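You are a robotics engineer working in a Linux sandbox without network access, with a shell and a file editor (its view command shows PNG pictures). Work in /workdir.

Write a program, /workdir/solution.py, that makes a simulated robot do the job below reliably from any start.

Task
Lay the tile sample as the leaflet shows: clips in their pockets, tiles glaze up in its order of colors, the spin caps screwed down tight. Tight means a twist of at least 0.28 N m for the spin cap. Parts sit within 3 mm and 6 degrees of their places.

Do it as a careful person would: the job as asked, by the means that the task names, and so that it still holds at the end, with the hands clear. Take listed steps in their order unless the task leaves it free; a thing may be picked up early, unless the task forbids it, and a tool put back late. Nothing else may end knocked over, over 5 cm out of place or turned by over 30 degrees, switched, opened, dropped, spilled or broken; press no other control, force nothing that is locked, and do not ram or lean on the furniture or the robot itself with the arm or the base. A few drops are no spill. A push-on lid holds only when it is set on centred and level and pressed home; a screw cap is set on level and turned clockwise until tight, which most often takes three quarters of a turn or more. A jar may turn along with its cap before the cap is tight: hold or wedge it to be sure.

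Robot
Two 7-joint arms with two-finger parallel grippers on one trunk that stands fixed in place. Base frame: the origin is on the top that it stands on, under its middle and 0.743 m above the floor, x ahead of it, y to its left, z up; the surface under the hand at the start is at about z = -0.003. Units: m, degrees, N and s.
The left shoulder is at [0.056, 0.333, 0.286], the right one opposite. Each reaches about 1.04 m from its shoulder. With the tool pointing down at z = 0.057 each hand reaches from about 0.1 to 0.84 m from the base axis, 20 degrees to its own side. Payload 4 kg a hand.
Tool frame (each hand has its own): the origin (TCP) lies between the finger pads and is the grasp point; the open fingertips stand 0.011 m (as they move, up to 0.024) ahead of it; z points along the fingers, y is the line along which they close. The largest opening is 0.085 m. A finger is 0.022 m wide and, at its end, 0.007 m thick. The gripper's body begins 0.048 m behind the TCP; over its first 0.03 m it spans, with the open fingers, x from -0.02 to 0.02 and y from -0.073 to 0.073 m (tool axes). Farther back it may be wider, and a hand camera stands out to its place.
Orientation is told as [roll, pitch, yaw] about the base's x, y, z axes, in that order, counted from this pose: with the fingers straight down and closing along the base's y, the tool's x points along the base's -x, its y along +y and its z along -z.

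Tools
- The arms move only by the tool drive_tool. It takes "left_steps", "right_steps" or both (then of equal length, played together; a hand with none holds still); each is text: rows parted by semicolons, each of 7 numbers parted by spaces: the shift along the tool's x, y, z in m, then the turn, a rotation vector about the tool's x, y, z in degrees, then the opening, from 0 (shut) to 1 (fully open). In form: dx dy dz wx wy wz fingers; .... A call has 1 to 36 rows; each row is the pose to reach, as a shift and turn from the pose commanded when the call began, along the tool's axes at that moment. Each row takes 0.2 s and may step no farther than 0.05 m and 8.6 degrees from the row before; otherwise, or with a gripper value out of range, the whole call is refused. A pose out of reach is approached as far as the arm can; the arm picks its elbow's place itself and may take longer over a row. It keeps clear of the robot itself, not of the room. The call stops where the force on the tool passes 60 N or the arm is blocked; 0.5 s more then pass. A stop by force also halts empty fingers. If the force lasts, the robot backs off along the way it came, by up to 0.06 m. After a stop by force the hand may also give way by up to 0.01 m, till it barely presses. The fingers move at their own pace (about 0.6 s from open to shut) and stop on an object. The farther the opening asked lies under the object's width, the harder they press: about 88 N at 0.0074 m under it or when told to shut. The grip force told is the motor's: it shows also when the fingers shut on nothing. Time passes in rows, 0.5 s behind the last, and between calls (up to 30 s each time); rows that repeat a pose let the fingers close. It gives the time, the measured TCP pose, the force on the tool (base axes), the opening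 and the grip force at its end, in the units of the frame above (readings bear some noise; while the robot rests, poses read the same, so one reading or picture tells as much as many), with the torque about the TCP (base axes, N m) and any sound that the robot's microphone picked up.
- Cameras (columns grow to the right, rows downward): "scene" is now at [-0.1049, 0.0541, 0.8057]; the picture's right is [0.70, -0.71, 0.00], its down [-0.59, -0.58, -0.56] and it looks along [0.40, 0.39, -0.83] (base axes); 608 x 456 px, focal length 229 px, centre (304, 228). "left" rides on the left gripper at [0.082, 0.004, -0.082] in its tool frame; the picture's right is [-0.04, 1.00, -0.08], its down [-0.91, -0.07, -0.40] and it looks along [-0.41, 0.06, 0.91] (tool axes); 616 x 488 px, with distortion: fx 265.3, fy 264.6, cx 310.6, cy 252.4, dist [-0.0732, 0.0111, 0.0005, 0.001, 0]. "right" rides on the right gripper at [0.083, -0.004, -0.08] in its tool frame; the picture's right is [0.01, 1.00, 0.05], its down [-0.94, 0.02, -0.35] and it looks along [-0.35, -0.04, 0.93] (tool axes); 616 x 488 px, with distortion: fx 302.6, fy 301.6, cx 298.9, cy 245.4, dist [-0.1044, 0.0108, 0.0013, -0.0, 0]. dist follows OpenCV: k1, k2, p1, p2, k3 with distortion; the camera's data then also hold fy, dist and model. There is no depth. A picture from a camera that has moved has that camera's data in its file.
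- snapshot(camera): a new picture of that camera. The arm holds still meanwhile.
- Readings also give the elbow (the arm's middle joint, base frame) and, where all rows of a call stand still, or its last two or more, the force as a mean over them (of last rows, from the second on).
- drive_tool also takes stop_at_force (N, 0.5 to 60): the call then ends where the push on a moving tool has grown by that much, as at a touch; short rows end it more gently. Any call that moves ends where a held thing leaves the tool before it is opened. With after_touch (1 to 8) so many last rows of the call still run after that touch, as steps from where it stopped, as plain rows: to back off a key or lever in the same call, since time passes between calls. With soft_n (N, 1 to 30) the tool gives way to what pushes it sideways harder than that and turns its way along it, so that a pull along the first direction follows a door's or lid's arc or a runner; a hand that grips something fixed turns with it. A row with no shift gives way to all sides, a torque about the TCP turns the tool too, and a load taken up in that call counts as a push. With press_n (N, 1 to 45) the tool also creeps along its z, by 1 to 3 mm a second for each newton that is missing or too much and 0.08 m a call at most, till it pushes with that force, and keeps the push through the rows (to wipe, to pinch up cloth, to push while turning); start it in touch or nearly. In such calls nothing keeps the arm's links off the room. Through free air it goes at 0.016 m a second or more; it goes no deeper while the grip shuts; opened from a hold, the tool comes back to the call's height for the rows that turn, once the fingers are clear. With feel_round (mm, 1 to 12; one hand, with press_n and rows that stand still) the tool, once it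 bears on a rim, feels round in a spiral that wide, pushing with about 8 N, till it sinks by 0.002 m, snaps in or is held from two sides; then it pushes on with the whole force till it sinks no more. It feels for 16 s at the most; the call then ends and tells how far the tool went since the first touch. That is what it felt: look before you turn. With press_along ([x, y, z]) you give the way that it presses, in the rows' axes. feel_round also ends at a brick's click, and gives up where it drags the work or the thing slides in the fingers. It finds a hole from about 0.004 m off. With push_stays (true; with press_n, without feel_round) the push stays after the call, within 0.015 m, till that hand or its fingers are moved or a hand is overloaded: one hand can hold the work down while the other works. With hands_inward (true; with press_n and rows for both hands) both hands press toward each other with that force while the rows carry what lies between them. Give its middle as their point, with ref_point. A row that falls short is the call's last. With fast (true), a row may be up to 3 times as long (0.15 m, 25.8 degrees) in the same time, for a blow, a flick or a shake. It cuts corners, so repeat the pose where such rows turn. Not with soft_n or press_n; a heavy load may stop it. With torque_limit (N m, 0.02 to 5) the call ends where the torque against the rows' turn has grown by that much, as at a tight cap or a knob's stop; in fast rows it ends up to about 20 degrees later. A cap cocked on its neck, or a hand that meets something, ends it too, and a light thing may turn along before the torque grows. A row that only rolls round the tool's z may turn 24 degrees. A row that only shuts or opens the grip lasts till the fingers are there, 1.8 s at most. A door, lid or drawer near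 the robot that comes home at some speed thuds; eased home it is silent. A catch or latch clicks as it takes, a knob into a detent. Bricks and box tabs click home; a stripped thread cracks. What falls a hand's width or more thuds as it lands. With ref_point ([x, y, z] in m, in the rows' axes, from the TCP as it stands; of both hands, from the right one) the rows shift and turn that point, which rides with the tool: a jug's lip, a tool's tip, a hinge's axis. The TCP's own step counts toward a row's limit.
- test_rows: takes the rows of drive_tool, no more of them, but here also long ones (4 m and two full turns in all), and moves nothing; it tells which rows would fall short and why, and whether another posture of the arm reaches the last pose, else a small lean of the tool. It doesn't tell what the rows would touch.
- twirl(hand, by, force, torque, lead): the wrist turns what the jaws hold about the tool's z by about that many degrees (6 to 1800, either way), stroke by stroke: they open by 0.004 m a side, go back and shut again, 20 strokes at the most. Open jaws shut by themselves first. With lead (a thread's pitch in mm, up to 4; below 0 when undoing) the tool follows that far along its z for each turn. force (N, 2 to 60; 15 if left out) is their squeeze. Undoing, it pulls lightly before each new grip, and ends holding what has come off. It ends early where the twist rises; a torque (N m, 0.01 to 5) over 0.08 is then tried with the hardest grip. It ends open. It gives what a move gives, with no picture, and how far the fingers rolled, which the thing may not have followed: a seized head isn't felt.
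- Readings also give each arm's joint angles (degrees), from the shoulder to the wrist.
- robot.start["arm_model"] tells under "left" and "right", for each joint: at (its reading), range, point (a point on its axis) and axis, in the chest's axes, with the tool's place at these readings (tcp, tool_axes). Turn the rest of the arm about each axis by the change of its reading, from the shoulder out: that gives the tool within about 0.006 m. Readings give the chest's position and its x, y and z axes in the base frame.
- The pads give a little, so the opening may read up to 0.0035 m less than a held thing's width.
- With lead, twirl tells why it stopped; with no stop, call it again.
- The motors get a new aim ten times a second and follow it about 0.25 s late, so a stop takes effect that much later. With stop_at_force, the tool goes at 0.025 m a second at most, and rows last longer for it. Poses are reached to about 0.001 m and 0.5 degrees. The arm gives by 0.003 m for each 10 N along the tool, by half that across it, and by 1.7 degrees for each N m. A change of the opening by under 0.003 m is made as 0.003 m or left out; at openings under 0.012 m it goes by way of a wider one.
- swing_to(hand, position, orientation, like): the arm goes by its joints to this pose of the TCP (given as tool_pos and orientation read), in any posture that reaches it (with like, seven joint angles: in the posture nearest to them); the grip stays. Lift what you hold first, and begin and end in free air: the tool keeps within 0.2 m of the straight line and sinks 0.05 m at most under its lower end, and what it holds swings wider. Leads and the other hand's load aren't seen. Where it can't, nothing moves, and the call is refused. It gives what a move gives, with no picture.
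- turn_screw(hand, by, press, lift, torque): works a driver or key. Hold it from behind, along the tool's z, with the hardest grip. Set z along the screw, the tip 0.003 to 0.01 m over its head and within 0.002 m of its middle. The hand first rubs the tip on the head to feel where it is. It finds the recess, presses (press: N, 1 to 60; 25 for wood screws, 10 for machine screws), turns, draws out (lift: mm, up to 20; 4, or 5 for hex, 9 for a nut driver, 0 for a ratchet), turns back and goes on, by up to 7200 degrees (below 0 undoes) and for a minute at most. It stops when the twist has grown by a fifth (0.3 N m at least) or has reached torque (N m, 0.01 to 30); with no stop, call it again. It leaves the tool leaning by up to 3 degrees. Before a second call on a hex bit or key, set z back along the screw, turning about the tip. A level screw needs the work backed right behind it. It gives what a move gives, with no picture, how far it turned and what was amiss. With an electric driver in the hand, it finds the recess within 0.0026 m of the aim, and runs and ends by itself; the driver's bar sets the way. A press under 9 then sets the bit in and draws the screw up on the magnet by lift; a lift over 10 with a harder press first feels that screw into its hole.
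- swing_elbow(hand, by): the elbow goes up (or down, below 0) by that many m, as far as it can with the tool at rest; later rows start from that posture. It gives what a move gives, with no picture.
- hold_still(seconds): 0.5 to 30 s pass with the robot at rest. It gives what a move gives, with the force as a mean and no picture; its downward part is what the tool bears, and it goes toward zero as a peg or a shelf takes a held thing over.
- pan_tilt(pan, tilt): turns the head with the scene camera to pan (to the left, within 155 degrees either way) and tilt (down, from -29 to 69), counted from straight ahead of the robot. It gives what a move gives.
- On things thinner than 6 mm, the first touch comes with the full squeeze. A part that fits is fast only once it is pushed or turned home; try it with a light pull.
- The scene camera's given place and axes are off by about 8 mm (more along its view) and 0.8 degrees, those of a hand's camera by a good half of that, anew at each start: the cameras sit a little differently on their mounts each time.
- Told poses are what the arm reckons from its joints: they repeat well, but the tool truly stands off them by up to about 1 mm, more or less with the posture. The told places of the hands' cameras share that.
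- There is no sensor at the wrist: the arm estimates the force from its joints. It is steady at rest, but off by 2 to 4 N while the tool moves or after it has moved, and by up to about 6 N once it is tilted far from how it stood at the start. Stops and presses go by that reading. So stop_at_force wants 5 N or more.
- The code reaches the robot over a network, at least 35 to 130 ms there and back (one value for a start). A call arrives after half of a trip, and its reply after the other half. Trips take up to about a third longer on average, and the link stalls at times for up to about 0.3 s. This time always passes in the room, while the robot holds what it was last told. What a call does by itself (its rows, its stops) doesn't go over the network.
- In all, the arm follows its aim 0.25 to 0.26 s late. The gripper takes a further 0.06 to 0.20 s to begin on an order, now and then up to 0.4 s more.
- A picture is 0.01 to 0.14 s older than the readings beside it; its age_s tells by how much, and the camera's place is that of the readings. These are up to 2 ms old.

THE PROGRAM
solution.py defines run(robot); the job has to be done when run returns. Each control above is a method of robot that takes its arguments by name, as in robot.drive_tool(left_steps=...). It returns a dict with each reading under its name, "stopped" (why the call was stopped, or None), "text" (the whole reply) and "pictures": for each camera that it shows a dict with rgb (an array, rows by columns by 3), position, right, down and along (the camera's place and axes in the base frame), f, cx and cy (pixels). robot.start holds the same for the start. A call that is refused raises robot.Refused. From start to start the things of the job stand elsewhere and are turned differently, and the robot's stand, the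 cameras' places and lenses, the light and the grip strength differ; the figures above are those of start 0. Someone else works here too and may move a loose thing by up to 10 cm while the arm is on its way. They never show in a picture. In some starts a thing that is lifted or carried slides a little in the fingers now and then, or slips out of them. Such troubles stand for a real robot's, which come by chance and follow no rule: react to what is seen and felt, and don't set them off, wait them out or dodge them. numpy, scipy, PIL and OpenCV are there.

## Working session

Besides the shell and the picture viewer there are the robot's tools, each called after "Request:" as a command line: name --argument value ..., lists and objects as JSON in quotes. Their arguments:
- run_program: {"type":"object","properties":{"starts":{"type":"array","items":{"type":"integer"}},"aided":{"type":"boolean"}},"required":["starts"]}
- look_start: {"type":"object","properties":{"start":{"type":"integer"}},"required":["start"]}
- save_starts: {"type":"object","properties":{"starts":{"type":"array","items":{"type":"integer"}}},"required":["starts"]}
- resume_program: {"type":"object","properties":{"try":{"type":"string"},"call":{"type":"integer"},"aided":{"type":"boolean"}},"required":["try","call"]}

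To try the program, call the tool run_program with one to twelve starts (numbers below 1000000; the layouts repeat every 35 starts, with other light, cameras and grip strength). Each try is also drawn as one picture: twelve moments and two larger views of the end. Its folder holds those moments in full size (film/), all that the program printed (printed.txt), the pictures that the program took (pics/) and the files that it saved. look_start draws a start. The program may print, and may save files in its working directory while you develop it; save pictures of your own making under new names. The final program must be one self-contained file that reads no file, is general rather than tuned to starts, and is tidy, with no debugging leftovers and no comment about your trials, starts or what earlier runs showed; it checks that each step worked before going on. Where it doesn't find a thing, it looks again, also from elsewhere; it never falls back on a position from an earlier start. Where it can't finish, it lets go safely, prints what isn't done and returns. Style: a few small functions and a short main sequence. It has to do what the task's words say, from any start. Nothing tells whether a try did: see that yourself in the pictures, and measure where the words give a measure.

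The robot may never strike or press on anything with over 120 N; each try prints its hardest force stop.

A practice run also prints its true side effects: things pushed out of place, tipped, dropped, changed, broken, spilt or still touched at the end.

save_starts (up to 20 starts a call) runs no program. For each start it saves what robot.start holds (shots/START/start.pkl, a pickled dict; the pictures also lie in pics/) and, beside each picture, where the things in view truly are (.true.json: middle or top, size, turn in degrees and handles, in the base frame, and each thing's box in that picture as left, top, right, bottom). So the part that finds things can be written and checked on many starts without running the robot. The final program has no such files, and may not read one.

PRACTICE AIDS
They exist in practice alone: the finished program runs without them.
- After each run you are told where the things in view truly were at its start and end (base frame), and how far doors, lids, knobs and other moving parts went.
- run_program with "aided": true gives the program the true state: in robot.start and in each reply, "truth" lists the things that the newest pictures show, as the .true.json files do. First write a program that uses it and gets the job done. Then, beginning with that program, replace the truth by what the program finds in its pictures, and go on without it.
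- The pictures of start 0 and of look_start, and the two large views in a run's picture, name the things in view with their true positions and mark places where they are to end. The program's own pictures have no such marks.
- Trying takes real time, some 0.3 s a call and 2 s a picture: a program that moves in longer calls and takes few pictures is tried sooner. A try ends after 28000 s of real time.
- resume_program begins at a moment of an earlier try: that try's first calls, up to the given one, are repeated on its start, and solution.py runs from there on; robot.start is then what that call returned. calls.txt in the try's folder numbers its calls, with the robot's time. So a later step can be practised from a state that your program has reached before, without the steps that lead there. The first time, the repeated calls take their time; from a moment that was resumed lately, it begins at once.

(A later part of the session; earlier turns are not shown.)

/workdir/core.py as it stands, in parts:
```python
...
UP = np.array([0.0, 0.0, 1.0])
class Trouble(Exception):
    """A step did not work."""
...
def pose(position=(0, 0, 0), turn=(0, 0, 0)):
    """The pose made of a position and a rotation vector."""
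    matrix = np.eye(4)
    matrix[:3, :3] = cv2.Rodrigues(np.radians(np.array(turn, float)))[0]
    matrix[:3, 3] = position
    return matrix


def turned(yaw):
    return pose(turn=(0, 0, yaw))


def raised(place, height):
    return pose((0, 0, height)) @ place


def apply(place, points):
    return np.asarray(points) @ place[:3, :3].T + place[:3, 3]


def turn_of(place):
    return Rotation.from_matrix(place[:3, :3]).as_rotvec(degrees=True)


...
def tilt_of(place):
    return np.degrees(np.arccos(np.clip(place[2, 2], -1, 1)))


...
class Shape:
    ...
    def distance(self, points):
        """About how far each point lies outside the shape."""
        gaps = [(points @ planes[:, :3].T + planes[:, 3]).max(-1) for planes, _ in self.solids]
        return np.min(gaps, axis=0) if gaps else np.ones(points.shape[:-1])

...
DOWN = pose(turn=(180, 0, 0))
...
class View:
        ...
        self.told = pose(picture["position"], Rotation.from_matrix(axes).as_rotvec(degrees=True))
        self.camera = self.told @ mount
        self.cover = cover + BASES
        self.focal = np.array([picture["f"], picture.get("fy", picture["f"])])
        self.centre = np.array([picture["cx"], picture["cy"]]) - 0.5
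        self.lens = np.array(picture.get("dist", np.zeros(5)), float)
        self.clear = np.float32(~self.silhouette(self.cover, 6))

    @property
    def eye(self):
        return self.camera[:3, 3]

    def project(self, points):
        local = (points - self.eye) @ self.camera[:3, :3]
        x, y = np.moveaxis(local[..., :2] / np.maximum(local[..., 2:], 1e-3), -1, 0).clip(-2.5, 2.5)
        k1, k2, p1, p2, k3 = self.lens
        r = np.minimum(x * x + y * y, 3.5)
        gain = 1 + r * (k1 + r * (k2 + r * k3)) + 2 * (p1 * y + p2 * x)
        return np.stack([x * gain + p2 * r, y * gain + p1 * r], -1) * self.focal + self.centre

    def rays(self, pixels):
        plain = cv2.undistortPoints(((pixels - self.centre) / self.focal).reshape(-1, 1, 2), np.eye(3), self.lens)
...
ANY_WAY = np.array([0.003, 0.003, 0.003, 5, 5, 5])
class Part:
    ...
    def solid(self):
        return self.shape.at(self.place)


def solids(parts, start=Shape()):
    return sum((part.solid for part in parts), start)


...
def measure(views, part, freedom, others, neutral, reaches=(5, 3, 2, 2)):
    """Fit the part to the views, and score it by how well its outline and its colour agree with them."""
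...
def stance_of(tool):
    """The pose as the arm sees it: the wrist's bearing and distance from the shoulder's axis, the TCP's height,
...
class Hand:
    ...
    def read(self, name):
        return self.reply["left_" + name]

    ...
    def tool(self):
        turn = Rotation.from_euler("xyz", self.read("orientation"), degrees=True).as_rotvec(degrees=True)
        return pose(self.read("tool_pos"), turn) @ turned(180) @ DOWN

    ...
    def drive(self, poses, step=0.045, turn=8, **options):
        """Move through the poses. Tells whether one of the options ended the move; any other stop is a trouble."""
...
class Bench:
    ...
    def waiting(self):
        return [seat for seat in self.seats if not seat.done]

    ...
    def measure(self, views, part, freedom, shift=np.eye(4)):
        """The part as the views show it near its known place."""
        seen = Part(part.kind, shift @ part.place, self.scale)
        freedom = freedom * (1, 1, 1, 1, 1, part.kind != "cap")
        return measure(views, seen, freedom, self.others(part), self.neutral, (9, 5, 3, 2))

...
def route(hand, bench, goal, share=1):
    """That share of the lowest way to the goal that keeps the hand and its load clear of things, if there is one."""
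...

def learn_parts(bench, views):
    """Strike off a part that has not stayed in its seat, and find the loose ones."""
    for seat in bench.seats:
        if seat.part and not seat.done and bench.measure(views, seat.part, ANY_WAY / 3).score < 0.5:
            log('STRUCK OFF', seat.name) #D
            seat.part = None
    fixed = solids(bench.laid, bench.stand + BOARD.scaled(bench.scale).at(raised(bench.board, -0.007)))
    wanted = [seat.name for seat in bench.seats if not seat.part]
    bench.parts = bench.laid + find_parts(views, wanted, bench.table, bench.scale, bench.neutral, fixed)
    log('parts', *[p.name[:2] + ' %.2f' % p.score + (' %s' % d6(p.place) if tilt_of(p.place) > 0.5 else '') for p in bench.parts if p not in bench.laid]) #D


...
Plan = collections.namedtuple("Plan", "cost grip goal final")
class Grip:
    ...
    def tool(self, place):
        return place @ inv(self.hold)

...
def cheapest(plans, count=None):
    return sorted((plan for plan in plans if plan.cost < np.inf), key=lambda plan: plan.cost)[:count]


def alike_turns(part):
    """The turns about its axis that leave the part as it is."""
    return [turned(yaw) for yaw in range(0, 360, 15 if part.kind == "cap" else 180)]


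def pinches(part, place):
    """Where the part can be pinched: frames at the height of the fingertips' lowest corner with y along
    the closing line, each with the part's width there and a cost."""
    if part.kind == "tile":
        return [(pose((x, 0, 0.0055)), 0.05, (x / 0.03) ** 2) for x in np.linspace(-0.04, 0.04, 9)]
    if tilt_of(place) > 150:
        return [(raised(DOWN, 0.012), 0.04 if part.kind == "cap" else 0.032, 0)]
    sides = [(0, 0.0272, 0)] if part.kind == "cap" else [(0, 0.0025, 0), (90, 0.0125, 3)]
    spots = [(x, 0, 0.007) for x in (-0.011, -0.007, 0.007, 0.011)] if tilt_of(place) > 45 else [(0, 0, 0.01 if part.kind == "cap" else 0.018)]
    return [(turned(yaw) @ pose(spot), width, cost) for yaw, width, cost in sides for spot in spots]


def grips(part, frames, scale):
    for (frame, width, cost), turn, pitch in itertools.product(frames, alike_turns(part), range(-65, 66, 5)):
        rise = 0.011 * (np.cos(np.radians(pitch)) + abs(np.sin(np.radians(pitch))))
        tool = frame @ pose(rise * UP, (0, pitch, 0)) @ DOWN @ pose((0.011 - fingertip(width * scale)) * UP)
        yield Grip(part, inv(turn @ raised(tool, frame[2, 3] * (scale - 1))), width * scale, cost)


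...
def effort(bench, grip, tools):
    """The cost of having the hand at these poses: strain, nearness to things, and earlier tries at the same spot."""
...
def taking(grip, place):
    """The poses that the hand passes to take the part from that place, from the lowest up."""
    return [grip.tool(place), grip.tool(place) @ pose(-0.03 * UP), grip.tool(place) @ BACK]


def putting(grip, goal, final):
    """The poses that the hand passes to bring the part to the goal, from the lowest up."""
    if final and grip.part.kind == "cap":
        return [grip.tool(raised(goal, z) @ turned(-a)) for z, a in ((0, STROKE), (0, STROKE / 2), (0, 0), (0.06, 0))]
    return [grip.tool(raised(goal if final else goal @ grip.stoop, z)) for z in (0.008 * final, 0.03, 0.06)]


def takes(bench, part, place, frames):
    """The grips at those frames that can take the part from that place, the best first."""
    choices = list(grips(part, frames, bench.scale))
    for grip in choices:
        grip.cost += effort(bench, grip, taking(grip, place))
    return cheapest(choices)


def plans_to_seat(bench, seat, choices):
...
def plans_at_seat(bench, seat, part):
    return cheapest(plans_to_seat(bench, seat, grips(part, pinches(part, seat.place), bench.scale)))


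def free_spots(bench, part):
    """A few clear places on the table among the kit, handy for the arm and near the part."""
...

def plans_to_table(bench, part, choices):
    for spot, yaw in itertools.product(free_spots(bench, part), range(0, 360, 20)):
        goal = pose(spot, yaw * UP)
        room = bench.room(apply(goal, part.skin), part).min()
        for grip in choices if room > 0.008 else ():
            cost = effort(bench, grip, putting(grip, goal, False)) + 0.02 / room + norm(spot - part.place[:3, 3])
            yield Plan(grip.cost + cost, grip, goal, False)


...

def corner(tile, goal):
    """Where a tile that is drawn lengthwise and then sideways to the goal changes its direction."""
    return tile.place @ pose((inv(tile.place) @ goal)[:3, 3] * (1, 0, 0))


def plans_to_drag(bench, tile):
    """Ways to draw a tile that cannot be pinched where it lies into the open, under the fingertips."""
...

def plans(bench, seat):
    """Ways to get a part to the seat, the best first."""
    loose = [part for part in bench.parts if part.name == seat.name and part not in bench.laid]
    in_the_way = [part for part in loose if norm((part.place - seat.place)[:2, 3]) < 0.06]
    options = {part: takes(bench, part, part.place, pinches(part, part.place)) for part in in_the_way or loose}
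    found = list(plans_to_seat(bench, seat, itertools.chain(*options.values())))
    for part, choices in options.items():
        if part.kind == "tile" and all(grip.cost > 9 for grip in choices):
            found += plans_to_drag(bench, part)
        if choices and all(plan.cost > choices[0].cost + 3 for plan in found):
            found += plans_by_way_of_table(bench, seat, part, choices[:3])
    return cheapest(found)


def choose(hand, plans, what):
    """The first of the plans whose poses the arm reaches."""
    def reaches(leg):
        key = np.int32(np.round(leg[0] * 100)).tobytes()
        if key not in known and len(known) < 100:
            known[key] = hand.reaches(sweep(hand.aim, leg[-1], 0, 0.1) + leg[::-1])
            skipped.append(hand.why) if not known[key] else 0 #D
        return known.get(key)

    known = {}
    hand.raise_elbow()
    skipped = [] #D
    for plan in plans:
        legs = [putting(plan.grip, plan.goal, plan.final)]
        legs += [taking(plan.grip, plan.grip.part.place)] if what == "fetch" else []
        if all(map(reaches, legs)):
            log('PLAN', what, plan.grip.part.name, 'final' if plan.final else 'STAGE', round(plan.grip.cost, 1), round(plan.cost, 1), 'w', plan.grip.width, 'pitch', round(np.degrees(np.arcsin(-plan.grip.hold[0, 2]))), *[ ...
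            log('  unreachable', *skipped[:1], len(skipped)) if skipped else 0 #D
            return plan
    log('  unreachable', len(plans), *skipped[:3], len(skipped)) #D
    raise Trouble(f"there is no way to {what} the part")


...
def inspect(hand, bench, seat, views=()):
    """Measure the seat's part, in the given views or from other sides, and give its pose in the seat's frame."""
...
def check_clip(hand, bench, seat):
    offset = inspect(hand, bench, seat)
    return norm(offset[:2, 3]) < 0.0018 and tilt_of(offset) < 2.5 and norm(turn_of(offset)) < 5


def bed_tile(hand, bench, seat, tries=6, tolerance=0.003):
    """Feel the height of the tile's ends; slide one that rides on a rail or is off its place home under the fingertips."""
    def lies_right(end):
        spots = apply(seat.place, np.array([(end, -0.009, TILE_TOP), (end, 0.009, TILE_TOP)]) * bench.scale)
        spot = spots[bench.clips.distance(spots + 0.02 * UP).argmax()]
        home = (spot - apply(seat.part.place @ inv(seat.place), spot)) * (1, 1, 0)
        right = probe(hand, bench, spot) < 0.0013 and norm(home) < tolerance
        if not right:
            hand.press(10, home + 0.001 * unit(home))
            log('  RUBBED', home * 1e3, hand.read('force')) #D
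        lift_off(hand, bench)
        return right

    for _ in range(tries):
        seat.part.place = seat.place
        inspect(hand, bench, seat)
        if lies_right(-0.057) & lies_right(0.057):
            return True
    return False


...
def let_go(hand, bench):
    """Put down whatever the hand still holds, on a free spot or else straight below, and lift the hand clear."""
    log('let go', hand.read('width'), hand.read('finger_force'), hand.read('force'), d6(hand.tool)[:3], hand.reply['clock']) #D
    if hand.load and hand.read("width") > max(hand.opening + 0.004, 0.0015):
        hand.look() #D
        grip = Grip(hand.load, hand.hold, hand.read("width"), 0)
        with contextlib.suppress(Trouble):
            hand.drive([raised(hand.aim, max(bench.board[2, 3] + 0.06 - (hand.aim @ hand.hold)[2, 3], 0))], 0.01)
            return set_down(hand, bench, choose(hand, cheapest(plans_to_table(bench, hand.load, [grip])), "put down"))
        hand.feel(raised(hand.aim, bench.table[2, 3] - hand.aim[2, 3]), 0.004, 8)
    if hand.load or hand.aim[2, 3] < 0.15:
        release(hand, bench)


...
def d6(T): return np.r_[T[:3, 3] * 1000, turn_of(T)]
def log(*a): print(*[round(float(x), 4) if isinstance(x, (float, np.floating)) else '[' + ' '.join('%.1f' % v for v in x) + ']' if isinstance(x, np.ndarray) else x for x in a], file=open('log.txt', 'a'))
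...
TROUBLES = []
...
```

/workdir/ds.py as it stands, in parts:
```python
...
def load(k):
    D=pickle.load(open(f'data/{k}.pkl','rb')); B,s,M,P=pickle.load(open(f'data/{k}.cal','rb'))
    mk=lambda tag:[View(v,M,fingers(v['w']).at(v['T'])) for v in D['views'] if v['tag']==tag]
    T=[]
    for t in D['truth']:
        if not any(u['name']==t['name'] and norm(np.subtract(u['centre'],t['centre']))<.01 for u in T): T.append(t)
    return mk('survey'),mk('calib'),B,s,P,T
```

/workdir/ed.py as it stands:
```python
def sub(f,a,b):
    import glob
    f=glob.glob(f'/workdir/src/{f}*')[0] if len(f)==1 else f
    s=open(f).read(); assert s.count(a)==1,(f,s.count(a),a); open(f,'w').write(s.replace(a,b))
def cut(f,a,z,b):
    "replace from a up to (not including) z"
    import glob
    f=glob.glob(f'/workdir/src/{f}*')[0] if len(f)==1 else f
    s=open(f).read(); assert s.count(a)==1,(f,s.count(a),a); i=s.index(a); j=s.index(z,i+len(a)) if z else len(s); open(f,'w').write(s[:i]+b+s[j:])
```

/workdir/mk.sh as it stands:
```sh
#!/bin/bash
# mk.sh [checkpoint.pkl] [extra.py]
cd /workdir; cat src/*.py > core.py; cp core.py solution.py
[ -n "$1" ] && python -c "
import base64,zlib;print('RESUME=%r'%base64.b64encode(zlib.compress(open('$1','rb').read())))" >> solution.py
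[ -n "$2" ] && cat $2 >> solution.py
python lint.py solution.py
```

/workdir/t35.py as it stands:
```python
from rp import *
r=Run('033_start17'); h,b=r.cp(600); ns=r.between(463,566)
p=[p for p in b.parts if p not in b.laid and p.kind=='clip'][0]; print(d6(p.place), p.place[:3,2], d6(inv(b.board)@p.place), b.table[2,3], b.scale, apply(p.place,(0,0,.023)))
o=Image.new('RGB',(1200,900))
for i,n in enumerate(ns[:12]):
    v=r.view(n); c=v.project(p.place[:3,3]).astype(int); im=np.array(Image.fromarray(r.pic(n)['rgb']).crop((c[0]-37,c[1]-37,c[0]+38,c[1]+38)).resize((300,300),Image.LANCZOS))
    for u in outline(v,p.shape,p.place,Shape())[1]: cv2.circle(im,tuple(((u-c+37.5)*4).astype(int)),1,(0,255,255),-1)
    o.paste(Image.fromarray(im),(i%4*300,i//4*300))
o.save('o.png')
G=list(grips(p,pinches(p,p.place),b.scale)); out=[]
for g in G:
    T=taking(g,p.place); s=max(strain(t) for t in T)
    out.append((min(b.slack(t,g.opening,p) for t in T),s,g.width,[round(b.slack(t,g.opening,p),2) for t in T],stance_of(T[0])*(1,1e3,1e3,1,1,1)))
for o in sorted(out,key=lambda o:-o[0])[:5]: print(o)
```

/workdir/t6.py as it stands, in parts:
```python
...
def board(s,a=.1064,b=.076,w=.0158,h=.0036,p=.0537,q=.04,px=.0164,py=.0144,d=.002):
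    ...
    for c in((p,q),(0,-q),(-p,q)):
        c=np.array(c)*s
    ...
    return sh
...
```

View /workdir/o.png

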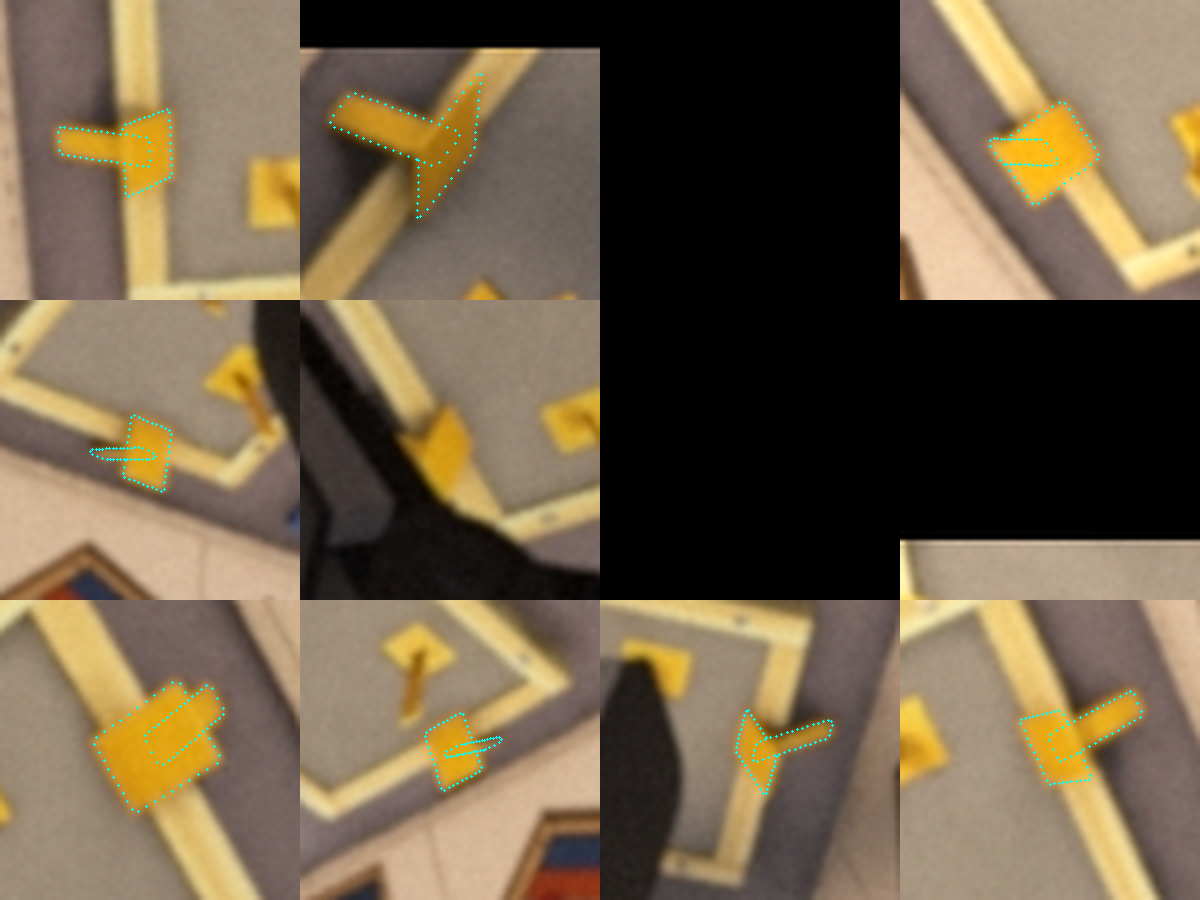

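```bash
cd /workdir && for f in runs/0[23]*/log.txt runs/0[12]*/printed.txt; do awk -v f=$f '/^PLAN fetch/{n++; what=$3" "$4; held=0} /^  held/{held++} /^TROUBLE.*(left the tool|has slipped)|^Looking again.*(left the tool|has slipped)/{if(what!="" && n!=last) print substr(f,6,12), n, what, "held",held; last=n}' $f; done | awk '{k=substr($1,5)" "$2" "$3" "$6; if(!(k in s)){s[k]=1; printf "%s; ", k}}'; echo; ls runs | sed 's/.*_start//' | sort -un | tr '\n' ' '
```

```text
start39/ 4 green 1; start42/ 3 clip 0; start45/ 5 white 1; start24/ 3 clip 1; start3/l 15 blue 2; start3/l 16 blue 2; start37/ 3 clip 0; start37/ 5 green 1; start37/ 13 cap 1; start42/ 1 clip 0; start42/ 7 white 0; start45/ 2 clip 1; start16/ 3 clip 1; start3/l 6 orange 0; start3/l 8 blue 0; start3/l 13 cap 1; start30/ 2 clip 0; start32/ 10 blue 1; start33/ 1 clip 0; start10/ 1 clip 1; start10/ 3 clip 1; start16/ 6 white 0; start30/ 3 clip 1; start32/ 8 cap 1; start15/ 2 clip 0; start17/ 1 clip 1; start22/ 1 clip 2; 
0 1 2 3 4 5 6 7 8 9 10 11 12 13 14 15 16 17 18 19 20 21 22 24 30 32 33 37 38 39 41 42 45 47 48 54 59 67 
```

```bash
cd /workdir && cp -r src src_v33 && cat > e5.py <<'EOF'
from ed import *
cut('h','''    if tilt_of(place) > 150:''','def grips','''    stem, foot = ({0: 0.0272}, {0: 0.04}) if part.kind == "cap" else ({0: 0.0025, 90: 0.0125}, {0: 0.032, 90: 0.028})
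    fallen = tilt_of(place) > 45
    spots = [(x, 0, 0.007) for x in (-0.011, -0.007, 0.007, 0.011)] if fallen else [UP * (0.01 if part.kind == "cap" else 0.018)]
    return ([(turned(yaw) @ pose(spot), width, yaw / 30) for yaw, width in stem.items() for spot in spots]
            + [(turned(yaw) @ raised(DOWN, 0.012), width, 8) for yaw, width in foot.items() if fallen])


''')
cut('h','def plans_to_table(','def corner(','''def plans_to_table(bench, grip):
    part = grip.part
    for spot, yaw in itertools.product(free_spots(bench, part), range(0, 360, 20)):
        goal = pose(spot, yaw * UP)
        room = bench.room(apply(goal, part.skin), part).min()
        if room > 0.008:
            cost = effort(bench, grip, putting(grip, goal, False)) + 0.02 / room + norm(spot - part.place[:3, 3])
            yield Plan(grip.cost + cost, grip, goal, False)


def plans_by_way_of_table(bench, seat, choices):
    """Ways to set a part down where a grip that suits the seat can take it; the cost covers both moves."""
    part = choices[0].part
    onward = plans_at_seat(bench, seat, part)[:1 if part.kind == "cap" else 6]
    for grip in dict.fromkeys(choices[:3] + list({grip.width: grip for grip in choices[::-1]}.values())):
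        for plan in cheapest(plans_to_table(bench, grip), 30):
            costs = [later.cost + effort(bench, later.grip, taking(later.grip, plan.goal @ turn)[:1])
                     for later in onward for turn in alike_turns(part)[::2]]
            yield plan._replace(cost=plan.cost + min(costs, default=np.inf) + 2)


''')
cut('h','def plans(bench, seat):','def choose','''def plans(bench, seat):
    """Ways to get a part to the seat, the best first, or to clear away a tile that has fallen where it is in the way."""
    def choices(part):
        return takes(bench, part, part.place, pinches(part, part.place))

    near = [part for part in bench.loose if part.solid.distance(seat.place[None, :3, 3])[0] < 0.045]
    for tile in (part for part in near if part.kind == "tile" and part.name != seat.name):
        yield from cheapest(plan for grip in choices(tile)[:3] for plan in plans_to_table(bench, grip))
    options = [choices(part) for part in [part for part in near if part.name == seat.name] or bench.loose if part.name == seat.name]
    found, spare = list(plans_to_seat(bench, seat, itertools.chain(*options))), []
    for tile in (part for part in bench.loose if part.kind == "tile" and part.name == seat.name):
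        found += plans_to_drag(bench, tile) if all(grip.cost > 9 for grip in options[0]) else []
    for option in filter(None, options):
        if all(plan.cost > option[0].cost + 3 for plan in found):
            found += plans_by_way_of_table(bench, seat, option)
        else:
            spare.append(option)
    yield from cheapest(found)
    yield from cheapest(plan for option in spare for plan in plans_by_way_of_table(bench, seat, option))


''')
sub('h','len(known) < 100','len(known) < 250')
sub('h',"log('  unreachable', len(plans), ","log('  unreachable', ")
sub('i','plans_to_table(bench, hand.load, [grip])','plans_to_table(bench, grip)')
sub('g','''    @property
    def clips(self):''','''    @property
    def loose(self):
        return [part for part in self.parts if part not in self.laid]

    @property
    def clips(self):''')
cut('g','''    """Strike off a part that has not stayed''','''    fixed = solids(bench.laid''','''    """Strike off the parts that have not stayed in their seats, as far as they lie open, and find the loose ones."""
    for seat in (seat for seat in bench.seats if seat.part):
        covered = solids([part for part in bench.laid if part.kind == "tile"]).distance(seat.place[None, :3, 3])[0] < 0.01
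        if not (seat.done and covered):
            seen = bench.measure(views, seat.part, ANY_WAY / 3)
            log('  still', seat.name, round(seen.score, 2), d6(inv(seat.place) @ seen.place)) #D
            seat.part = seat.part if seen.score > 0.5 else None
            seat.done = seat.done and seen.score > 0.5 and in_pocket(inv(seat.place) @ seen.place)
''')
sub('g','''def learn_parts(bench, views):''','''def in_pocket(offset):
    return norm(offset[:2, 3]) < 0.0018 and tilt_of(offset) < 2.5 and norm(turn_of(offset)) < 5


def learn_parts(bench, views):''')
cut('i','''    offset = inspect(hand, bench, seat)''','def bed_tile','''    return in_pocket(inspect(hand, bench, seat))


''')
EOF
python e5.py; cat > x_drop.py <<'EOF'
_travel, _fill = travel, fill
RNG = None; DROPS = []
def travel(hand, bench, goal):
    global RNG, DROPS
    if bench.seats and RNG is None:
        RNG = np.random.default_rng(int(bench.board[0, 3] * 1e3) + SEED)
        DROPS = [int(RNG.integers(3)), *map(int, 3 + RNG.choice(4, 2, replace=False)), 7]
    if hand.load and bench.waiting and bench.seats.index(bench.waiting[0]) in DROPS and norm((goal @ hand.hold - bench.waiting[0].place)[:2, 3]) < 0.005:
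        DROPS.remove(bench.seats.index(bench.waiting[0]))
        path = route(hand, bench, goal)
        d = RNG.uniform(0, 0.12); k = next((i for i, p in enumerate(path) if norm((p - goal)[:3, 3]) <= d), len(path))
        if path: hand.drive(path[:k + 1])
        o = hand.opening; hand.grip(hand.read('width') + 0.005); hand.grip(o)
        log('DROPPED', hand.load.name, d6(inv(bench.board) @ hand.tool @ hand.hold))
        raise Trouble('dropped %d' % len(DROPS))
    return _travel(hand, bench, goal)
def fill(hand, bench, seat):
    if seat.name == 'cap' and seat.part:
        raise Trouble('END')
    _fill(hand, bench, seat)
def give_up(hand, trouble):
    log('TROUBLE', str(trouble)[:200], hand.reply['clock']); TROUBLES.append(str(trouble)); return str(trouble) == 'END' or TROUBLES.count(str(trouble)) > 2 and len(set(TROUBLES[-3:])) == 1 or len(TROUBLES) > 11
SEED = 0
EOF
./mk.sh "" x_drop.py; cat >> t35.py <<'EOF'
for q in itertools.islice(plans(b,b.waiting[0]),3): print(q.cost,q.final,q.grip.width,stance_of(q.grip.tool(p.place))*(1,1e3,1e3,1,1,1),stance_of(putting(q.grip,q.goal,False)[0])*(1,1e3,1e3,1,1,1),tilt_of(q.grip.stoop))
EOF
time python t35.py | tail -3; cat t21.py | head -30
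```

```text
13.626904071330829 False 0.028024849310372003 [ -9.31 376.    35.43   7.21   0.87  -7.56] [-56.37 298.79  18.59 -13.63  -6.6  -27.21] 107.0
13.627039212088793 False 0.028024849310372003 [ -9.31 376.    35.43   7.21   0.87  -7.56] [-66.65 300.21  18.59  16.65   8.02 -26.83] 107.0
13.630981618749757 False 0.028024849310372003 [ -9.31 376.    35.43   7.21   0.87  -7.56] [-75.06 327.81  18.59  45.06  19.82 -19.78] 107.0
from rp import *
for d in sys.argv[1:]:
  for d in sorted(glob.glob('runs/'+d+'*')):
    if not glob.glob(d+'/cp_*'): continue
    h,b=Run(d[5:]).cp(0); b.tried=[]; out=[]; t0=time.time()
    for seat in b.seats:
        for k in range(4):
            P=plans(b,seat)
            if not P:
                p=[p for p in b.parts if p.name==seat.name and p not in b.laid][0]; out.append('%s NONE%s'%(seat.name[:2],d6(p.place))); break
            c,g,goal,fin=P[0]; p=g.part; T=g.tool(np.eye(4))
            out.append('%s%s %.1f/%.1f(%.0f)'%('' if fin else 'STAGE ',seat.name[:2],g.cost,c,-np.degrees(np.arcsin(T[2,0]))))
            if fin: break
            p.place=goal
        p.place=seat.place; seat.part=p
    print(d[14:],*out,'%.0fs'%(time.time()-t0),b.clutter.n)
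real	0m9.334s
user	0m9.388s
sys	0m0.062s
```

Request:
run_program --starts '[23,25,26,27,28,29,31,34,17]' --aided true

```text
start 23: the program ran to its end; ended at 1166 s after 909 calls; force stops 0; side effects: none; picture: runs/034_start23/film.png
truly, at the start (base frame, m): green sample tile middle [0.463, 0.268, 0.005], turned -87.0 degrees; white sample tile middle [0.09, 0.201, 0.005], turned 150.0 degrees; orange sample tile middle [0.313, 0.237, 0.005], turned 95.0 degrees; blue sample tile middle [0.386, 0.261, 0.005], turned -82.0 degrees; leveling clip middle [0.256, -0.074, 0.023], turned -118.0 degrees; leveling clip middle [0.158, -0.116, 0.023], turned -75.0 degrees; leveling clip middle [0.299, -0.155, 0.023], turned -43.0 degrees; spin cap middle [0.213, 0.012, 0.013], turned -134.0 degrees; spin cap middle [0.456, -0.198, 0.013], turned 74.0 degrees; spin cap middle [0.412, -0.095, 0.013], turned -29.0 degrees; gooseneck spout middle [0.52, -0.331, 0.107], turned -174.0 degrees; tile leaflet middle [0.635, 0.084, 0.139], turned -84.0 degrees; soap pump middle [0.421, -0.375, 0.045], turned -154.0 degrees; blue valve cartridge middle [0.362, -0.403, 0.039], turned -84.0 degrees; red valve cartridge middle [0.302, -0.409, 0.039], turned -84.0 degrees
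truly, at the end (base frame, m): green sample tile middle [0.451, 0.065, 0.02], turned -84.0 degrees; white sample tile middle [0.395, 0.059, 0.02], turned 96.0 degrees; orange sample tile middle [0.341, 0.053, 0.02], turned 96.0 degrees; blue sample tile middle [0.286, 0.046, 0.02], turned -84.0 degrees; leveling clip middle [0.309, 0.09, 0.035], turned -84.0 degrees; leveling clip middle [0.418, 0.102, 0.035], turned -86.0 degrees; leveling clip middle [0.372, 0.015, 0.035], turned -83.0 degrees; spin cap middle [0.418, 0.102, 0.053], turned -132.0 degrees; spin cap middle [0.456, -0.198, 0.013], turned 74.0 degrees; spin cap middle [0.432, 0.005, 0.041], turned 148.0 degrees; tile leaflet middle [0.635, 0.084, 0.139], turned -84.0 degrees; bonnet nut middle [0.312, -0.494, 0.008], turned -86.0 degrees; red valve cartridge middle [0.302, -0.409, 0.039], turned -84.0 degrees
Looking again, as dropped 3.
Looking again, as dropped 2.
Looking again, as dropped 1.
Looking again, as dropped 0.
Looking again, as END.
Not in place: cap, cap, cap

start 25: the program ran to its end; ended at 1247 s after 898 calls; force stops 0; side effects: none; picture: runs/034_start25/film.png
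truly, at the start (base frame, m): green sample tile middle [0.446, 0.572, -0.005], turned 74.0 degrees; white sample tile middle [0.058, 0.597, -0.005], turned -120.0 degrees; orange sample tile middle [0.372, 0.605, -0.005], turned -97.0 degrees; blue sample tile middle [0.268, 0.586, -0.005], turned -91.0 degrees; leveling clip middle [0.37, 0.259, 0.012], turned 165.0 degrees; leveling clip middle [0.159, 0.33, 0.012], turned -99.0 degrees; leveling clip middle [0.201, 0.11, 0.012], turned -66.0 degrees; spin cap middle [0.141, 0.435, 0.003], turned 113.0 degrees; spin cap middle [0.346, 0.145, 0.003], turned 157.0 degrees; spin cap middle [0.332, 0.053, 0.003], turned -140.0 degrees; gooseneck spout middle [0.447, -0.026, 0.098], turned -179.0 degrees; soap pump middle [0.345, -0.061, 0.035], turned -159.0 degrees; blue valve cartridge middle [0.283, -0.084, 0.029], turned -89.0 degrees; tile leaflet middle [0.597, 0.378, 0.125], turned -89.0 degrees; red valve cartridge middle [0.223, -0.085, 0.029], turned -89.0 degrees; bonnet nut middle [0.254, -0.188, -0.002], turned -98.0 degrees
truly, at the end (base frame, m): green sample tile middle [0.406, 0.375, 0.009], turned 91.0 degrees; white sample tile middle [0.354, 0.372, 0.009], turned -89.0 degrees; orange sample tile middle [0.301, 0.371, 0.009], turned -89.0 degrees; blue sample tile middle [0.25, 0.37, 0.009], turned -89.0 degrees; leveling clip middle [0.379, 0.412, 0.024], turned -91.0 degrees; leveling clip middle [0.274, 0.41, 0.024], turned -89.0 degrees; leveling clip middle [0.329, 0.333, 0.024], turned -89.0 degrees; spin cap middle [0.141, 0.435, 0.003], turned 113.0 degrees; spin cap middle [0.379, 0.412, 0.039], turned 178.0 degrees; spin cap middle [0.332, 0.053, 0.003], turned -140.0 degrees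; tile leaflet middle [0.597, 0.378, 0.125], turned -89.0 degrees; spout ring middle [0.251, -0.625, 0.0], turned -89.0 degrees; trim bell middle [0.341, -0.623, 0.008], turned -89.0 degrees
Looking again, as dropped 3.
Looking again, as dropped 2.
Looking again, as dropped 1.
Looking again, as dropped 0.
Looking again, as END.
Not in place: cap, cap, cap

start 26: the program ran to its end; ended at 2665 s after 2787 calls; force stops 0; side effects: none; picture: runs/034_start26/film.png
truly, at the start (base frame, m): green sample tile middle [0.112, 0.226, 0.005], turned 12.0 degrees; white sample tile middle [0.208, 0.355, 0.005], turned 175.0 degrees; orange sample tile middle [0.366, 0.296, 0.005], turned -117.0 degrees; blue sample tile middle [0.529, 0.397, 0.005], turned 8.0 degrees; leveling clip middle [0.172, -0.092, 0.021], turned 121.0 degrees; leveling clip middle [0.197, -0.151, 0.021], turned 156.0 degrees; leveling clip middle [0.197, -0.037, 0.021], turned 155.0 degrees; spin cap middle [0.327, -0.117, 0.012], turned -90.0 degrees; spin cap middle [0.133, 0.03, 0.012], turned -161.0 degrees; spin cap middle [0.397, -0.035, 0.012], turned 104.0 degrees; tile leaflet middle [0.568, 0.118, 0.129], turned -86.0 degrees; gooseneck spout middle [0.419, -0.269, 0.107], turned -177.0 degrees; soap pump middle [0.318, -0.306, 0.045], turned -157.0 degrees
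truly, at the end (base frame, m): green sample tile middle [0.367, 0.131, 0.018], turned -87.0 degrees; white sample tile middle [0.316, 0.128, 0.018], turned 94.0 degrees; orange sample tile middle [0.266, 0.125, 0.018], turned 93.0 degrees; blue sample tile middle [0.139, 0.127, 0.005], turned -87.0 degrees; leveling clip middle [0.339, 0.167, 0.033], turned 93.0 degrees; leveling clip middle [0.238, 0.162, 0.033], turned 93.0 degrees; leveling clip middle [0.293, 0.089, 0.033], turned 93.0 degrees; spin cap middle [0.327, -0.117, 0.012], turned -90.0 degrees; spin cap middle [0.133, 0.03, 0.012], turned -161.0 degrees; spin cap middle [0.397, -0.035, 0.012], turned 104.0 degrees; tile leaflet middle [0.568, 0.118, 0.129], turned -86.0 degrees
Looking again, as dropped 3.
Looking again, as the clip is not where it was.
Looking again, as there is no way to fetch the part.
Looking again, as dropped 2.
Looking again, as the white tile is not where it was.
Looking again, as there is no way to fetch the part.
Looking again, as there is no way to fetch the part.
Looking again, as dropped 1.
Looking again, as the arm fell short.
Looking again, as there is no way to fetch the part.
Looking again, as there is no way to fetch the part.
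Looking again, as the fingers met something beside the blue tile.
Not in place: blue tile, cap, cap, cap

start 27: the program ran to its end; ended at 1198 s after 940 calls; force stops 0; side effects: none; picture: runs/034_start27/film.png
truly, at the start (base frame, m): green sample tile middle [0.374, 0.244, -0.003], turned -60.0 degrees; white sample tile middle [0.482, 0.266, -0.003], turned -95.0 degrees; orange sample tile middle [0.162, 0.281, -0.003], turned -91.0 degrees; blue sample tile middle [0.241, 0.238, -0.003], turned -95.0 degrees; leveling clip middle [0.239, -0.069, 0.014], turned -2.0 degrees; leveling clip middle [0.243, -0.192, 0.014], turned 125.0 degrees; leveling clip middle [0.423, -0.242, 0.014], turned 52.0 degrees; spin cap middle [0.368, -0.27, 0.004], turned 134.0 degrees; spin cap middle [0.357, -0.169, 0.004], turned -140.0 degrees; spin cap middle [0.267, -0.263, 0.004], turned 106.0 degrees; gooseneck spout middle [0.445, -0.369, 0.1], turned 177.0 degrees; tile leaflet middle [0.626, 0.049, 0.128], turned -91.0 degrees; soap pump middle [0.341, -0.396, 0.037], turned -163.0 degrees; blue valve cartridge middle [0.278, -0.415, 0.031], turned -93.0 degrees; red valve cartridge middle [0.218, -0.412, 0.031], turned -93.0 degrees
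truly, at the end (base frame, m): green sample tile middle [0.43, 0.033, 0.011], turned -93.0 degrees; white sample tile middle [0.38, 0.036, 0.011], turned -92.0 degrees; orange sample tile middle [0.38, 0.157, -0.003], turned -4.0 degrees; blue sample tile middle [0.241, 0.238, -0.003], turned -95.0 degrees; leveling clip middle [0.352, -0.001, 0.025], turned -93.0 degrees; leveling clip middle [0.407, 0.072, 0.025], turned 88.0 degrees; leveling clip middle [0.305, 0.078, 0.025], turned 87.0 degrees; spin cap middle [0.368, -0.27, 0.004], turned 134.0 degrees; spin cap middle [0.357, -0.169, 0.004], turned -140.0 degrees; spin cap middle [0.267, -0.263, 0.004], turned 106.0 degrees; tile leaflet middle [0.627, 0.048, 0.128], turned -91.0 degrees; bonnet nut middle [0.206, -0.558, 0.0], turned -110.0 degrees; red valve cartridge middle [0.218, -0.412, 0.031], turned -93.0 degrees; gooseneck spout middle [0.445, -0.369, 0.1], turned 177.0 degrees; soap pump middle [0.341, -0.396, 0.037], turned -163.0 degrees; blue valve cartridge middle [0.278, -0.415, 0.031], turned -93.0 degrees
Looking again, as dropped 3.
Looking again, as dropped 2.
Looking again, as stopped in row 25 (left hand): the held thing left the tool; the commanded pose is now the measured one.
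Looking again, as the fingers met something beside the orange tile.
Looking again, as the fingers met something beside the orange tile.
Looking again, as the fingers met something beside the orange tile.
Not in place: orange tile, blue tile, cap, cap, cap

start 28: the program ran to its end; ended at 1599 s after 1180 calls; force stops 0; side effects: none; picture: runs/034_start28/film.png
truly, at the start (base frame, m): green sample tile middle [0.067, 0.209, 0.002], turned 158.0 degrees; white sample tile middle [0.492, 0.399, 0.002], turned 152.0 degrees; orange sample tile middle [0.235, 0.329, 0.002], turned -107.0 degrees; blue sample tile middle [0.358, 0.337, 0.002], turned -69.0 degrees; leveling clip middle [0.273, -0.013, 0.019], turned 167.0 degrees; leveling clip middle [0.364, -0.072, 0.019], turned -157.0 degrees; leveling clip middle [0.307, -0.069, 0.019], turned 75.0 degrees; spin cap middle [0.148, 0.018, 0.01], turned -126.0 degrees; spin cap middle [0.465, -0.159, 0.01], turned -126.0 degrees; spin cap middle [0.194, -0.14, 0.01], turned -42.0 degrees; tile leaflet middle [0.575, 0.096, 0.138], turned -91.0 degrees; gooseneck spout middle [0.408, -0.302, 0.105], turned 179.0 degrees; soap pump middle [0.305, -0.332, 0.042], turned -161.0 degrees
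truly, at the end (base frame, m): green sample tile middle [0.384, 0.099, 0.016], turned 89.0 degrees; white sample tile middle [0.332, 0.101, 0.016], turned 89.0 degrees; orange sample tile middle [0.281, 0.102, 0.016], turned 89.0 degrees; blue sample tile middle [0.228, 0.103, 0.016], turned -91.0 degrees; leveling clip middle [0.359, 0.139, 0.031], turned 87.0 degrees; leveling clip middle [0.256, 0.141, 0.031], turned 89.0 degrees; leveling clip middle [0.306, 0.063, 0.031], turned 89.0 degrees; spin cap middle [0.359, 0.139, 0.047], turned 177.0 degrees; spin cap middle [0.465, -0.159, 0.01], turned -126.0 degrees; spin cap middle [0.325, 0.046, 0.037], turned 67.0 degrees; tile leaflet middle [0.575, 0.096, 0.138], turned -91.0 degrees; bonnet nut middle [0.204, -0.417, 0.005], turned -121.0 degrees
Looking again, as dropped 3.
Looking again, as dropped 2.
Looking again, as stopped in row 8 (left hand): the held thing left the tool; the commanded pose is now the measured one.
Looking again, as stopped in row 7 (left hand): the held thing left the tool; the commanded pose is now the measured one.
Looking again, as dropped 1.
Looking again, as the cap is not where it was.
Looking again, as dropped 0.
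Looking again, as END.
Not in place: cap, cap, cap

start 29: the program ran to its end; ended at 1090 s after 781 calls; force stops 0; side effects: none; picture: runs/034_start29/film.png
truly, at the start (base frame, m): green sample tile middle [0.217, 0.333, -0.002], turned -80.0 degrees; white sample tile middle [0.315, 0.29, -0.002], turned -86.0 degrees; orange sample tile middle [0.381, 0.365, -0.002], turned 103.0 degrees; blue sample tile middle [-0.004, 0.158, -0.002], turned 153.0 degrees; leveling clip middle [0.142, 0.053, 0.017], turned -91.0 degrees; leveling clip middle [0.163, 0.245, 0.017], turned 106.0 degrees; leveling clip middle [0.305, -0.073, 0.017], turned 97.0 degrees; spin cap middle [0.211, -0.123, 0.007], turned 167.0 degrees; spin cap middle [0.333, -0.191, 0.007], turned 179.0 degrees; spin cap middle [0.411, -0.083, 0.007], turned 10.0 degrees; gooseneck spout middle [0.435, -0.289, 0.1], turned -176.0 degrees; tile leaflet middle [0.577, 0.111, 0.123], turned -86.0 degrees; soap pump middle [0.335, -0.328, 0.038], turned -156.0 degrees
truly, at the end (base frame, m): green sample tile middle [0.217, 0.333, -0.002], turned -80.0 degrees; white sample tile middle [0.315, 0.29, -0.002], turned -86.0 degrees; orange sample tile middle [0.381, 0.365, -0.002], turned 103.0 degrees; blue sample tile middle [-0.004, 0.158, -0.002], turned 153.0 degrees; leveling clip middle [0.352, 0.15, 0.03], turned -86.0 degrees; leveling clip middle [0.302, 0.061, 0.03], turned 94.0 degrees; leveling clip middle [0.31, -0.101, 0.002], turned 179.0 degrees; spin cap middle [0.211, -0.123, 0.007], turned 167.0 degrees; spin cap middle [0.333, -0.191, 0.007], turned 179.0 degrees; spin cap middle [0.411, -0.083, 0.007], turned 10.0 degrees; tile leaflet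 middle [0.577, 0.111, 0.123], turned -86.0 degrees; bonnet nut middle [0.176, -0.469, 0.001], turned -111.0 degrees
Looking again, as stopped in row 7 (left hand): the held thing left the tool; the commanded pose is now the measured one.
Looking again, as the clip is not where it was.
Looking again, as stopped in row 8 (left hand): the held thing left the tool; the commanded pose is now the measured one.
Looking again, as the clip is not where it was.
Looking again, as there is no way to fetch the part.
Looking again, as there is no way to fetch the part.
Looking again, as there is no way to fetch the part.
Not in place: clip, green tile, white tile, orange tile, blue tile, cap, cap, cap

start 31: the program ran to its end; ended at 647 s after 462 calls; force stops 0; side effects: none; picture: runs/034_start31/film.png
truly, at the start (base frame, m): green sample tile middle [0.443, 0.432, 0.0], turned -72.0 degrees; white sample tile middle [0.242, 0.453, 0.0], turned -92.0 degrees; orange sample tile middle [0.529, 0.497, 0.0], turned -96.0 degrees; blue sample tile middle [0.337, 0.469, 0.0], turned 89.0 degrees; leveling clip middle [0.34, 0.033, 0.018], turned 36.0 degrees; leveling clip middle [0.295, 0.149, 0.018], turned 6.0 degrees; leveling clip middle [0.184, 0.276, 0.018], turned -172.0 degrees; spin cap middle [0.09, 0.191, 0.008], turned -2.0 degrees; spin cap middle [0.417, 0.069, 0.008], turned -167.0 degrees; spin cap middle [0.227, -0.02, 0.008], turned -75.0 degrees; gooseneck spout middle [0.457, -0.154, 0.103], turned 176.0 degrees; soap pump middle [0.352, -0.179, 0.041], turned -164.0 degrees; blue valve cartridge middle [0.289, -0.195, 0.035], turned -94.0 degrees; red valve cartridge middle [0.229, -0.191, 0.035], turned -94.0 degrees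; tile leaflet middle [0.653, 0.223, 0.128], turned -94.0 degrees
truly, at the end (base frame, m): green sample tile middle [0.443, 0.432, 0.0], turned -72.0 degrees; white sample tile middle [0.242, 0.453, 0.0], turned -92.0 degrees; orange sample tile middle [0.529, 0.497, 0.0], turned -96.0 degrees; blue sample tile middle [0.337, 0.469, 0.0], turned 89.0 degrees; leveling clip middle [0.432, 0.29, 0.03], turned -95.0 degrees; leveling clip middle [0.295, 0.149, 0.018], turned 6.0 degrees; leveling clip middle [0.374, 0.215, 0.03], turned 86.0 degrees; spin cap middle [0.09, 0.191, 0.008], turned -2.0 degrees; spin cap middle [0.417, 0.069, 0.008], turned -167.0 degrees; spin cap middle [0.227, -0.02, 0.008], turned -75.0 degrees; tile leaflet middle [0.653, 0.223, 0.128], turned -94.0 degrees; spout ring middle [0.204, -0.731, 0.006], turned -94.0 degrees; trim bell middle [0.294, -0.737, 0.012], turned -94.0 degrees; trim bell middle [0.384, -0.744, 0.012], turned -94.0 degrees
Looking again, as dropped 3.
Looking again, as there is no way to fetch the part.
Looking again, as there is no way to fetch the part.
Looking again, as there is no way to fetch the part.
Not in place: clip, green tile, white tile, orange tile, blue tile, cap, cap, cap

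start 34: the program ran to its end; ended at 1073 s after 735 calls; force stops 0; side effects: none; picture: runs/034_start34/film.png
truly, at the start (base frame, m): green sample tile middle [0.385, 0.556, 0.002], turned 90.0 degrees; white sample tile middle [0.08, 0.528, 0.002], turned -123.0 degrees; orange sample tile middle [0.307, 0.56, 0.002], turned 96.0 degrees; blue sample tile middle [0.452, 0.546, 0.002], turned 90.0 degrees; leveling clip middle [0.221, 0.007, 0.02], turned 168.0 degrees; leveling clip middle [0.43, 0.126, 0.02], turned 79.0 degrees; leveling clip middle [0.176, 0.139, 0.02], turned 66.0 degrees; spin cap middle [0.332, 0.185, 0.01], turned -16.0 degrees; spin cap middle [0.133, 0.222, 0.01], turned 34.0 degrees; spin cap middle [0.083, 0.132, 0.01], turned 108.0 degrees; gooseneck spout middle [0.441, -0.061, 0.104], turned 180.0 degrees; soap pump middle [0.338, -0.093, 0.042], turned -160.0 degrees; blue valve cartridge middle [0.276, -0.114, 0.036], turned -90.0 degrees; red valve cartridge middle [0.216, -0.114, 0.036], turned -90.0 degrees; tile leaflet middle [0.606, 0.327, 0.126], turned -90.0 degrees; bonnet nut middle [0.264, -0.235, 0.005], turned -99.0 degrees
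truly, at the end (base frame, m): green sample tile middle [0.385, 0.556, 0.002], turned 90.0 degrees; white sample tile middle [0.08, 0.528, 0.002], turned -123.0 degrees; orange sample tile middle [0.307, 0.56, 0.002], turned 96.0 degrees; blue sample tile middle [0.452, 0.546, 0.002], turned 90.0 degrees; leveling clip middle [0.203, 0.047, 0.005], turned -101.0 degrees; leveling clip middle [0.387, 0.381, 0.033], turned 90.0 degrees; leveling clip middle [0.331, 0.3, 0.033], turned 90.0 degrees; spin cap middle [0.332, 0.185, 0.01], turned -16.0 degrees; spin cap middle [0.133, 0.222, 0.01], turned 34.0 degrees; spin cap middle [0.083, 0.132, 0.01], turned 108.0 degrees; tile leaflet middle [0.606, 0.327, 0.126], turned -90.0 degrees; spout ring middle [0.229, -0.654, 0.007], turned -90.0 degrees; trim bell middle [0.319, -0.654, 0.014], turned -90.0 degrees; trim bell middle [0.409, -0.655, 0.014], turned -90.0 degrees
Looking again, as dropped 3.
Looking again, as the clip is not where it was.
Looking again, as the clip has slipped.
Looking again, as the clip is not where it was.
Looking again, as the clip is not where it was.
Looking again, as the clip is not where it was.
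Not in place: clip, green tile, white tile, orange tile, blue tile, cap, cap, cap

start 17: the program ran to its end; ended at 1347 s after 1266 calls; force stops 0; side effects: none; picture: runs/034_start17/film.png
truly, at the start (base frame, m): green sample tile middle [0.397, 0.493, -0.005], turned 100.0 degrees; white sample tile middle [0.313, 0.444, -0.005], turned 93.0 degrees; orange sample tile middle [0.162, 0.524, -0.005], turned 147.0 degrees; blue sample tile middle [0.483, 0.48, -0.005], turned 94.0 degrees; leveling clip middle [0.127, 0.201, 0.013], turned 3.0 degrees; leveling clip middle [0.158, 0.34, 0.013], turned 62.0 degrees; leveling clip middle [0.459, 0.102, 0.013], turned 78.0 degrees; spin cap middle [0.178, 0.221, 0.003], turned 64.0 degrees; spin cap middle [0.38, 0.03, 0.003], turned 62.0 degrees; spin cap middle [0.32, 0.053, 0.003], turned -67.0 degrees; gooseneck spout middle [0.466, -0.149, 0.098], turned 179.0 degrees; soap pump middle [0.363, -0.18, 0.035], turned -161.0 degrees; blue valve cartridge middle [0.3, -0.199, 0.029], turned -91.0 degrees; red valve cartridge middle [0.24, -0.198, 0.029], turned -91.0 degrees; tile leaflet middle [0.635, 0.248, 0.133], turned -91.0 degrees
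truly, at the end (base frame, m): green sample tile middle [0.447, 0.252, 0.01], turned -91.0 degrees; white sample tile middle [0.393, 0.253, 0.01], turned -91.0 degrees; orange sample tile middle [0.34, 0.254, 0.01], turned -91.0 degrees; blue sample tile middle [0.286, 0.256, 0.01], turned -91.0 degrees; leveling clip middle [0.366, 0.215, 0.025], turned -91.0 degrees; leveling clip middle [0.314, 0.295, 0.025], turned -91.0 degrees; leveling clip middle [0.421, 0.293, 0.025], turned 87.0 degrees; spin cap middle [0.178, 0.221, 0.003], turned 64.0 degrees; spin cap middle [0.38, 0.03, 0.003], turned 62.0 degrees; spin cap middle [0.421, 0.293, 0.041], turned -33.0 degrees; tile leaflet middle [0.635, 0.248, 0.133], turned -91.0 degrees; spout ring middle [0.242, -0.738, 0.0], turned -91.0 degrees; trim bell middle [0.332, -0.74, 0.007], turned -91.0 degrees
Looking again, as dropped 3.
Looking again, as dropped 2.
Looking again, as dropped 1.
Looking again, as dropped 0.
Looking again, as END.
Not in place: cap, cap, cap
```

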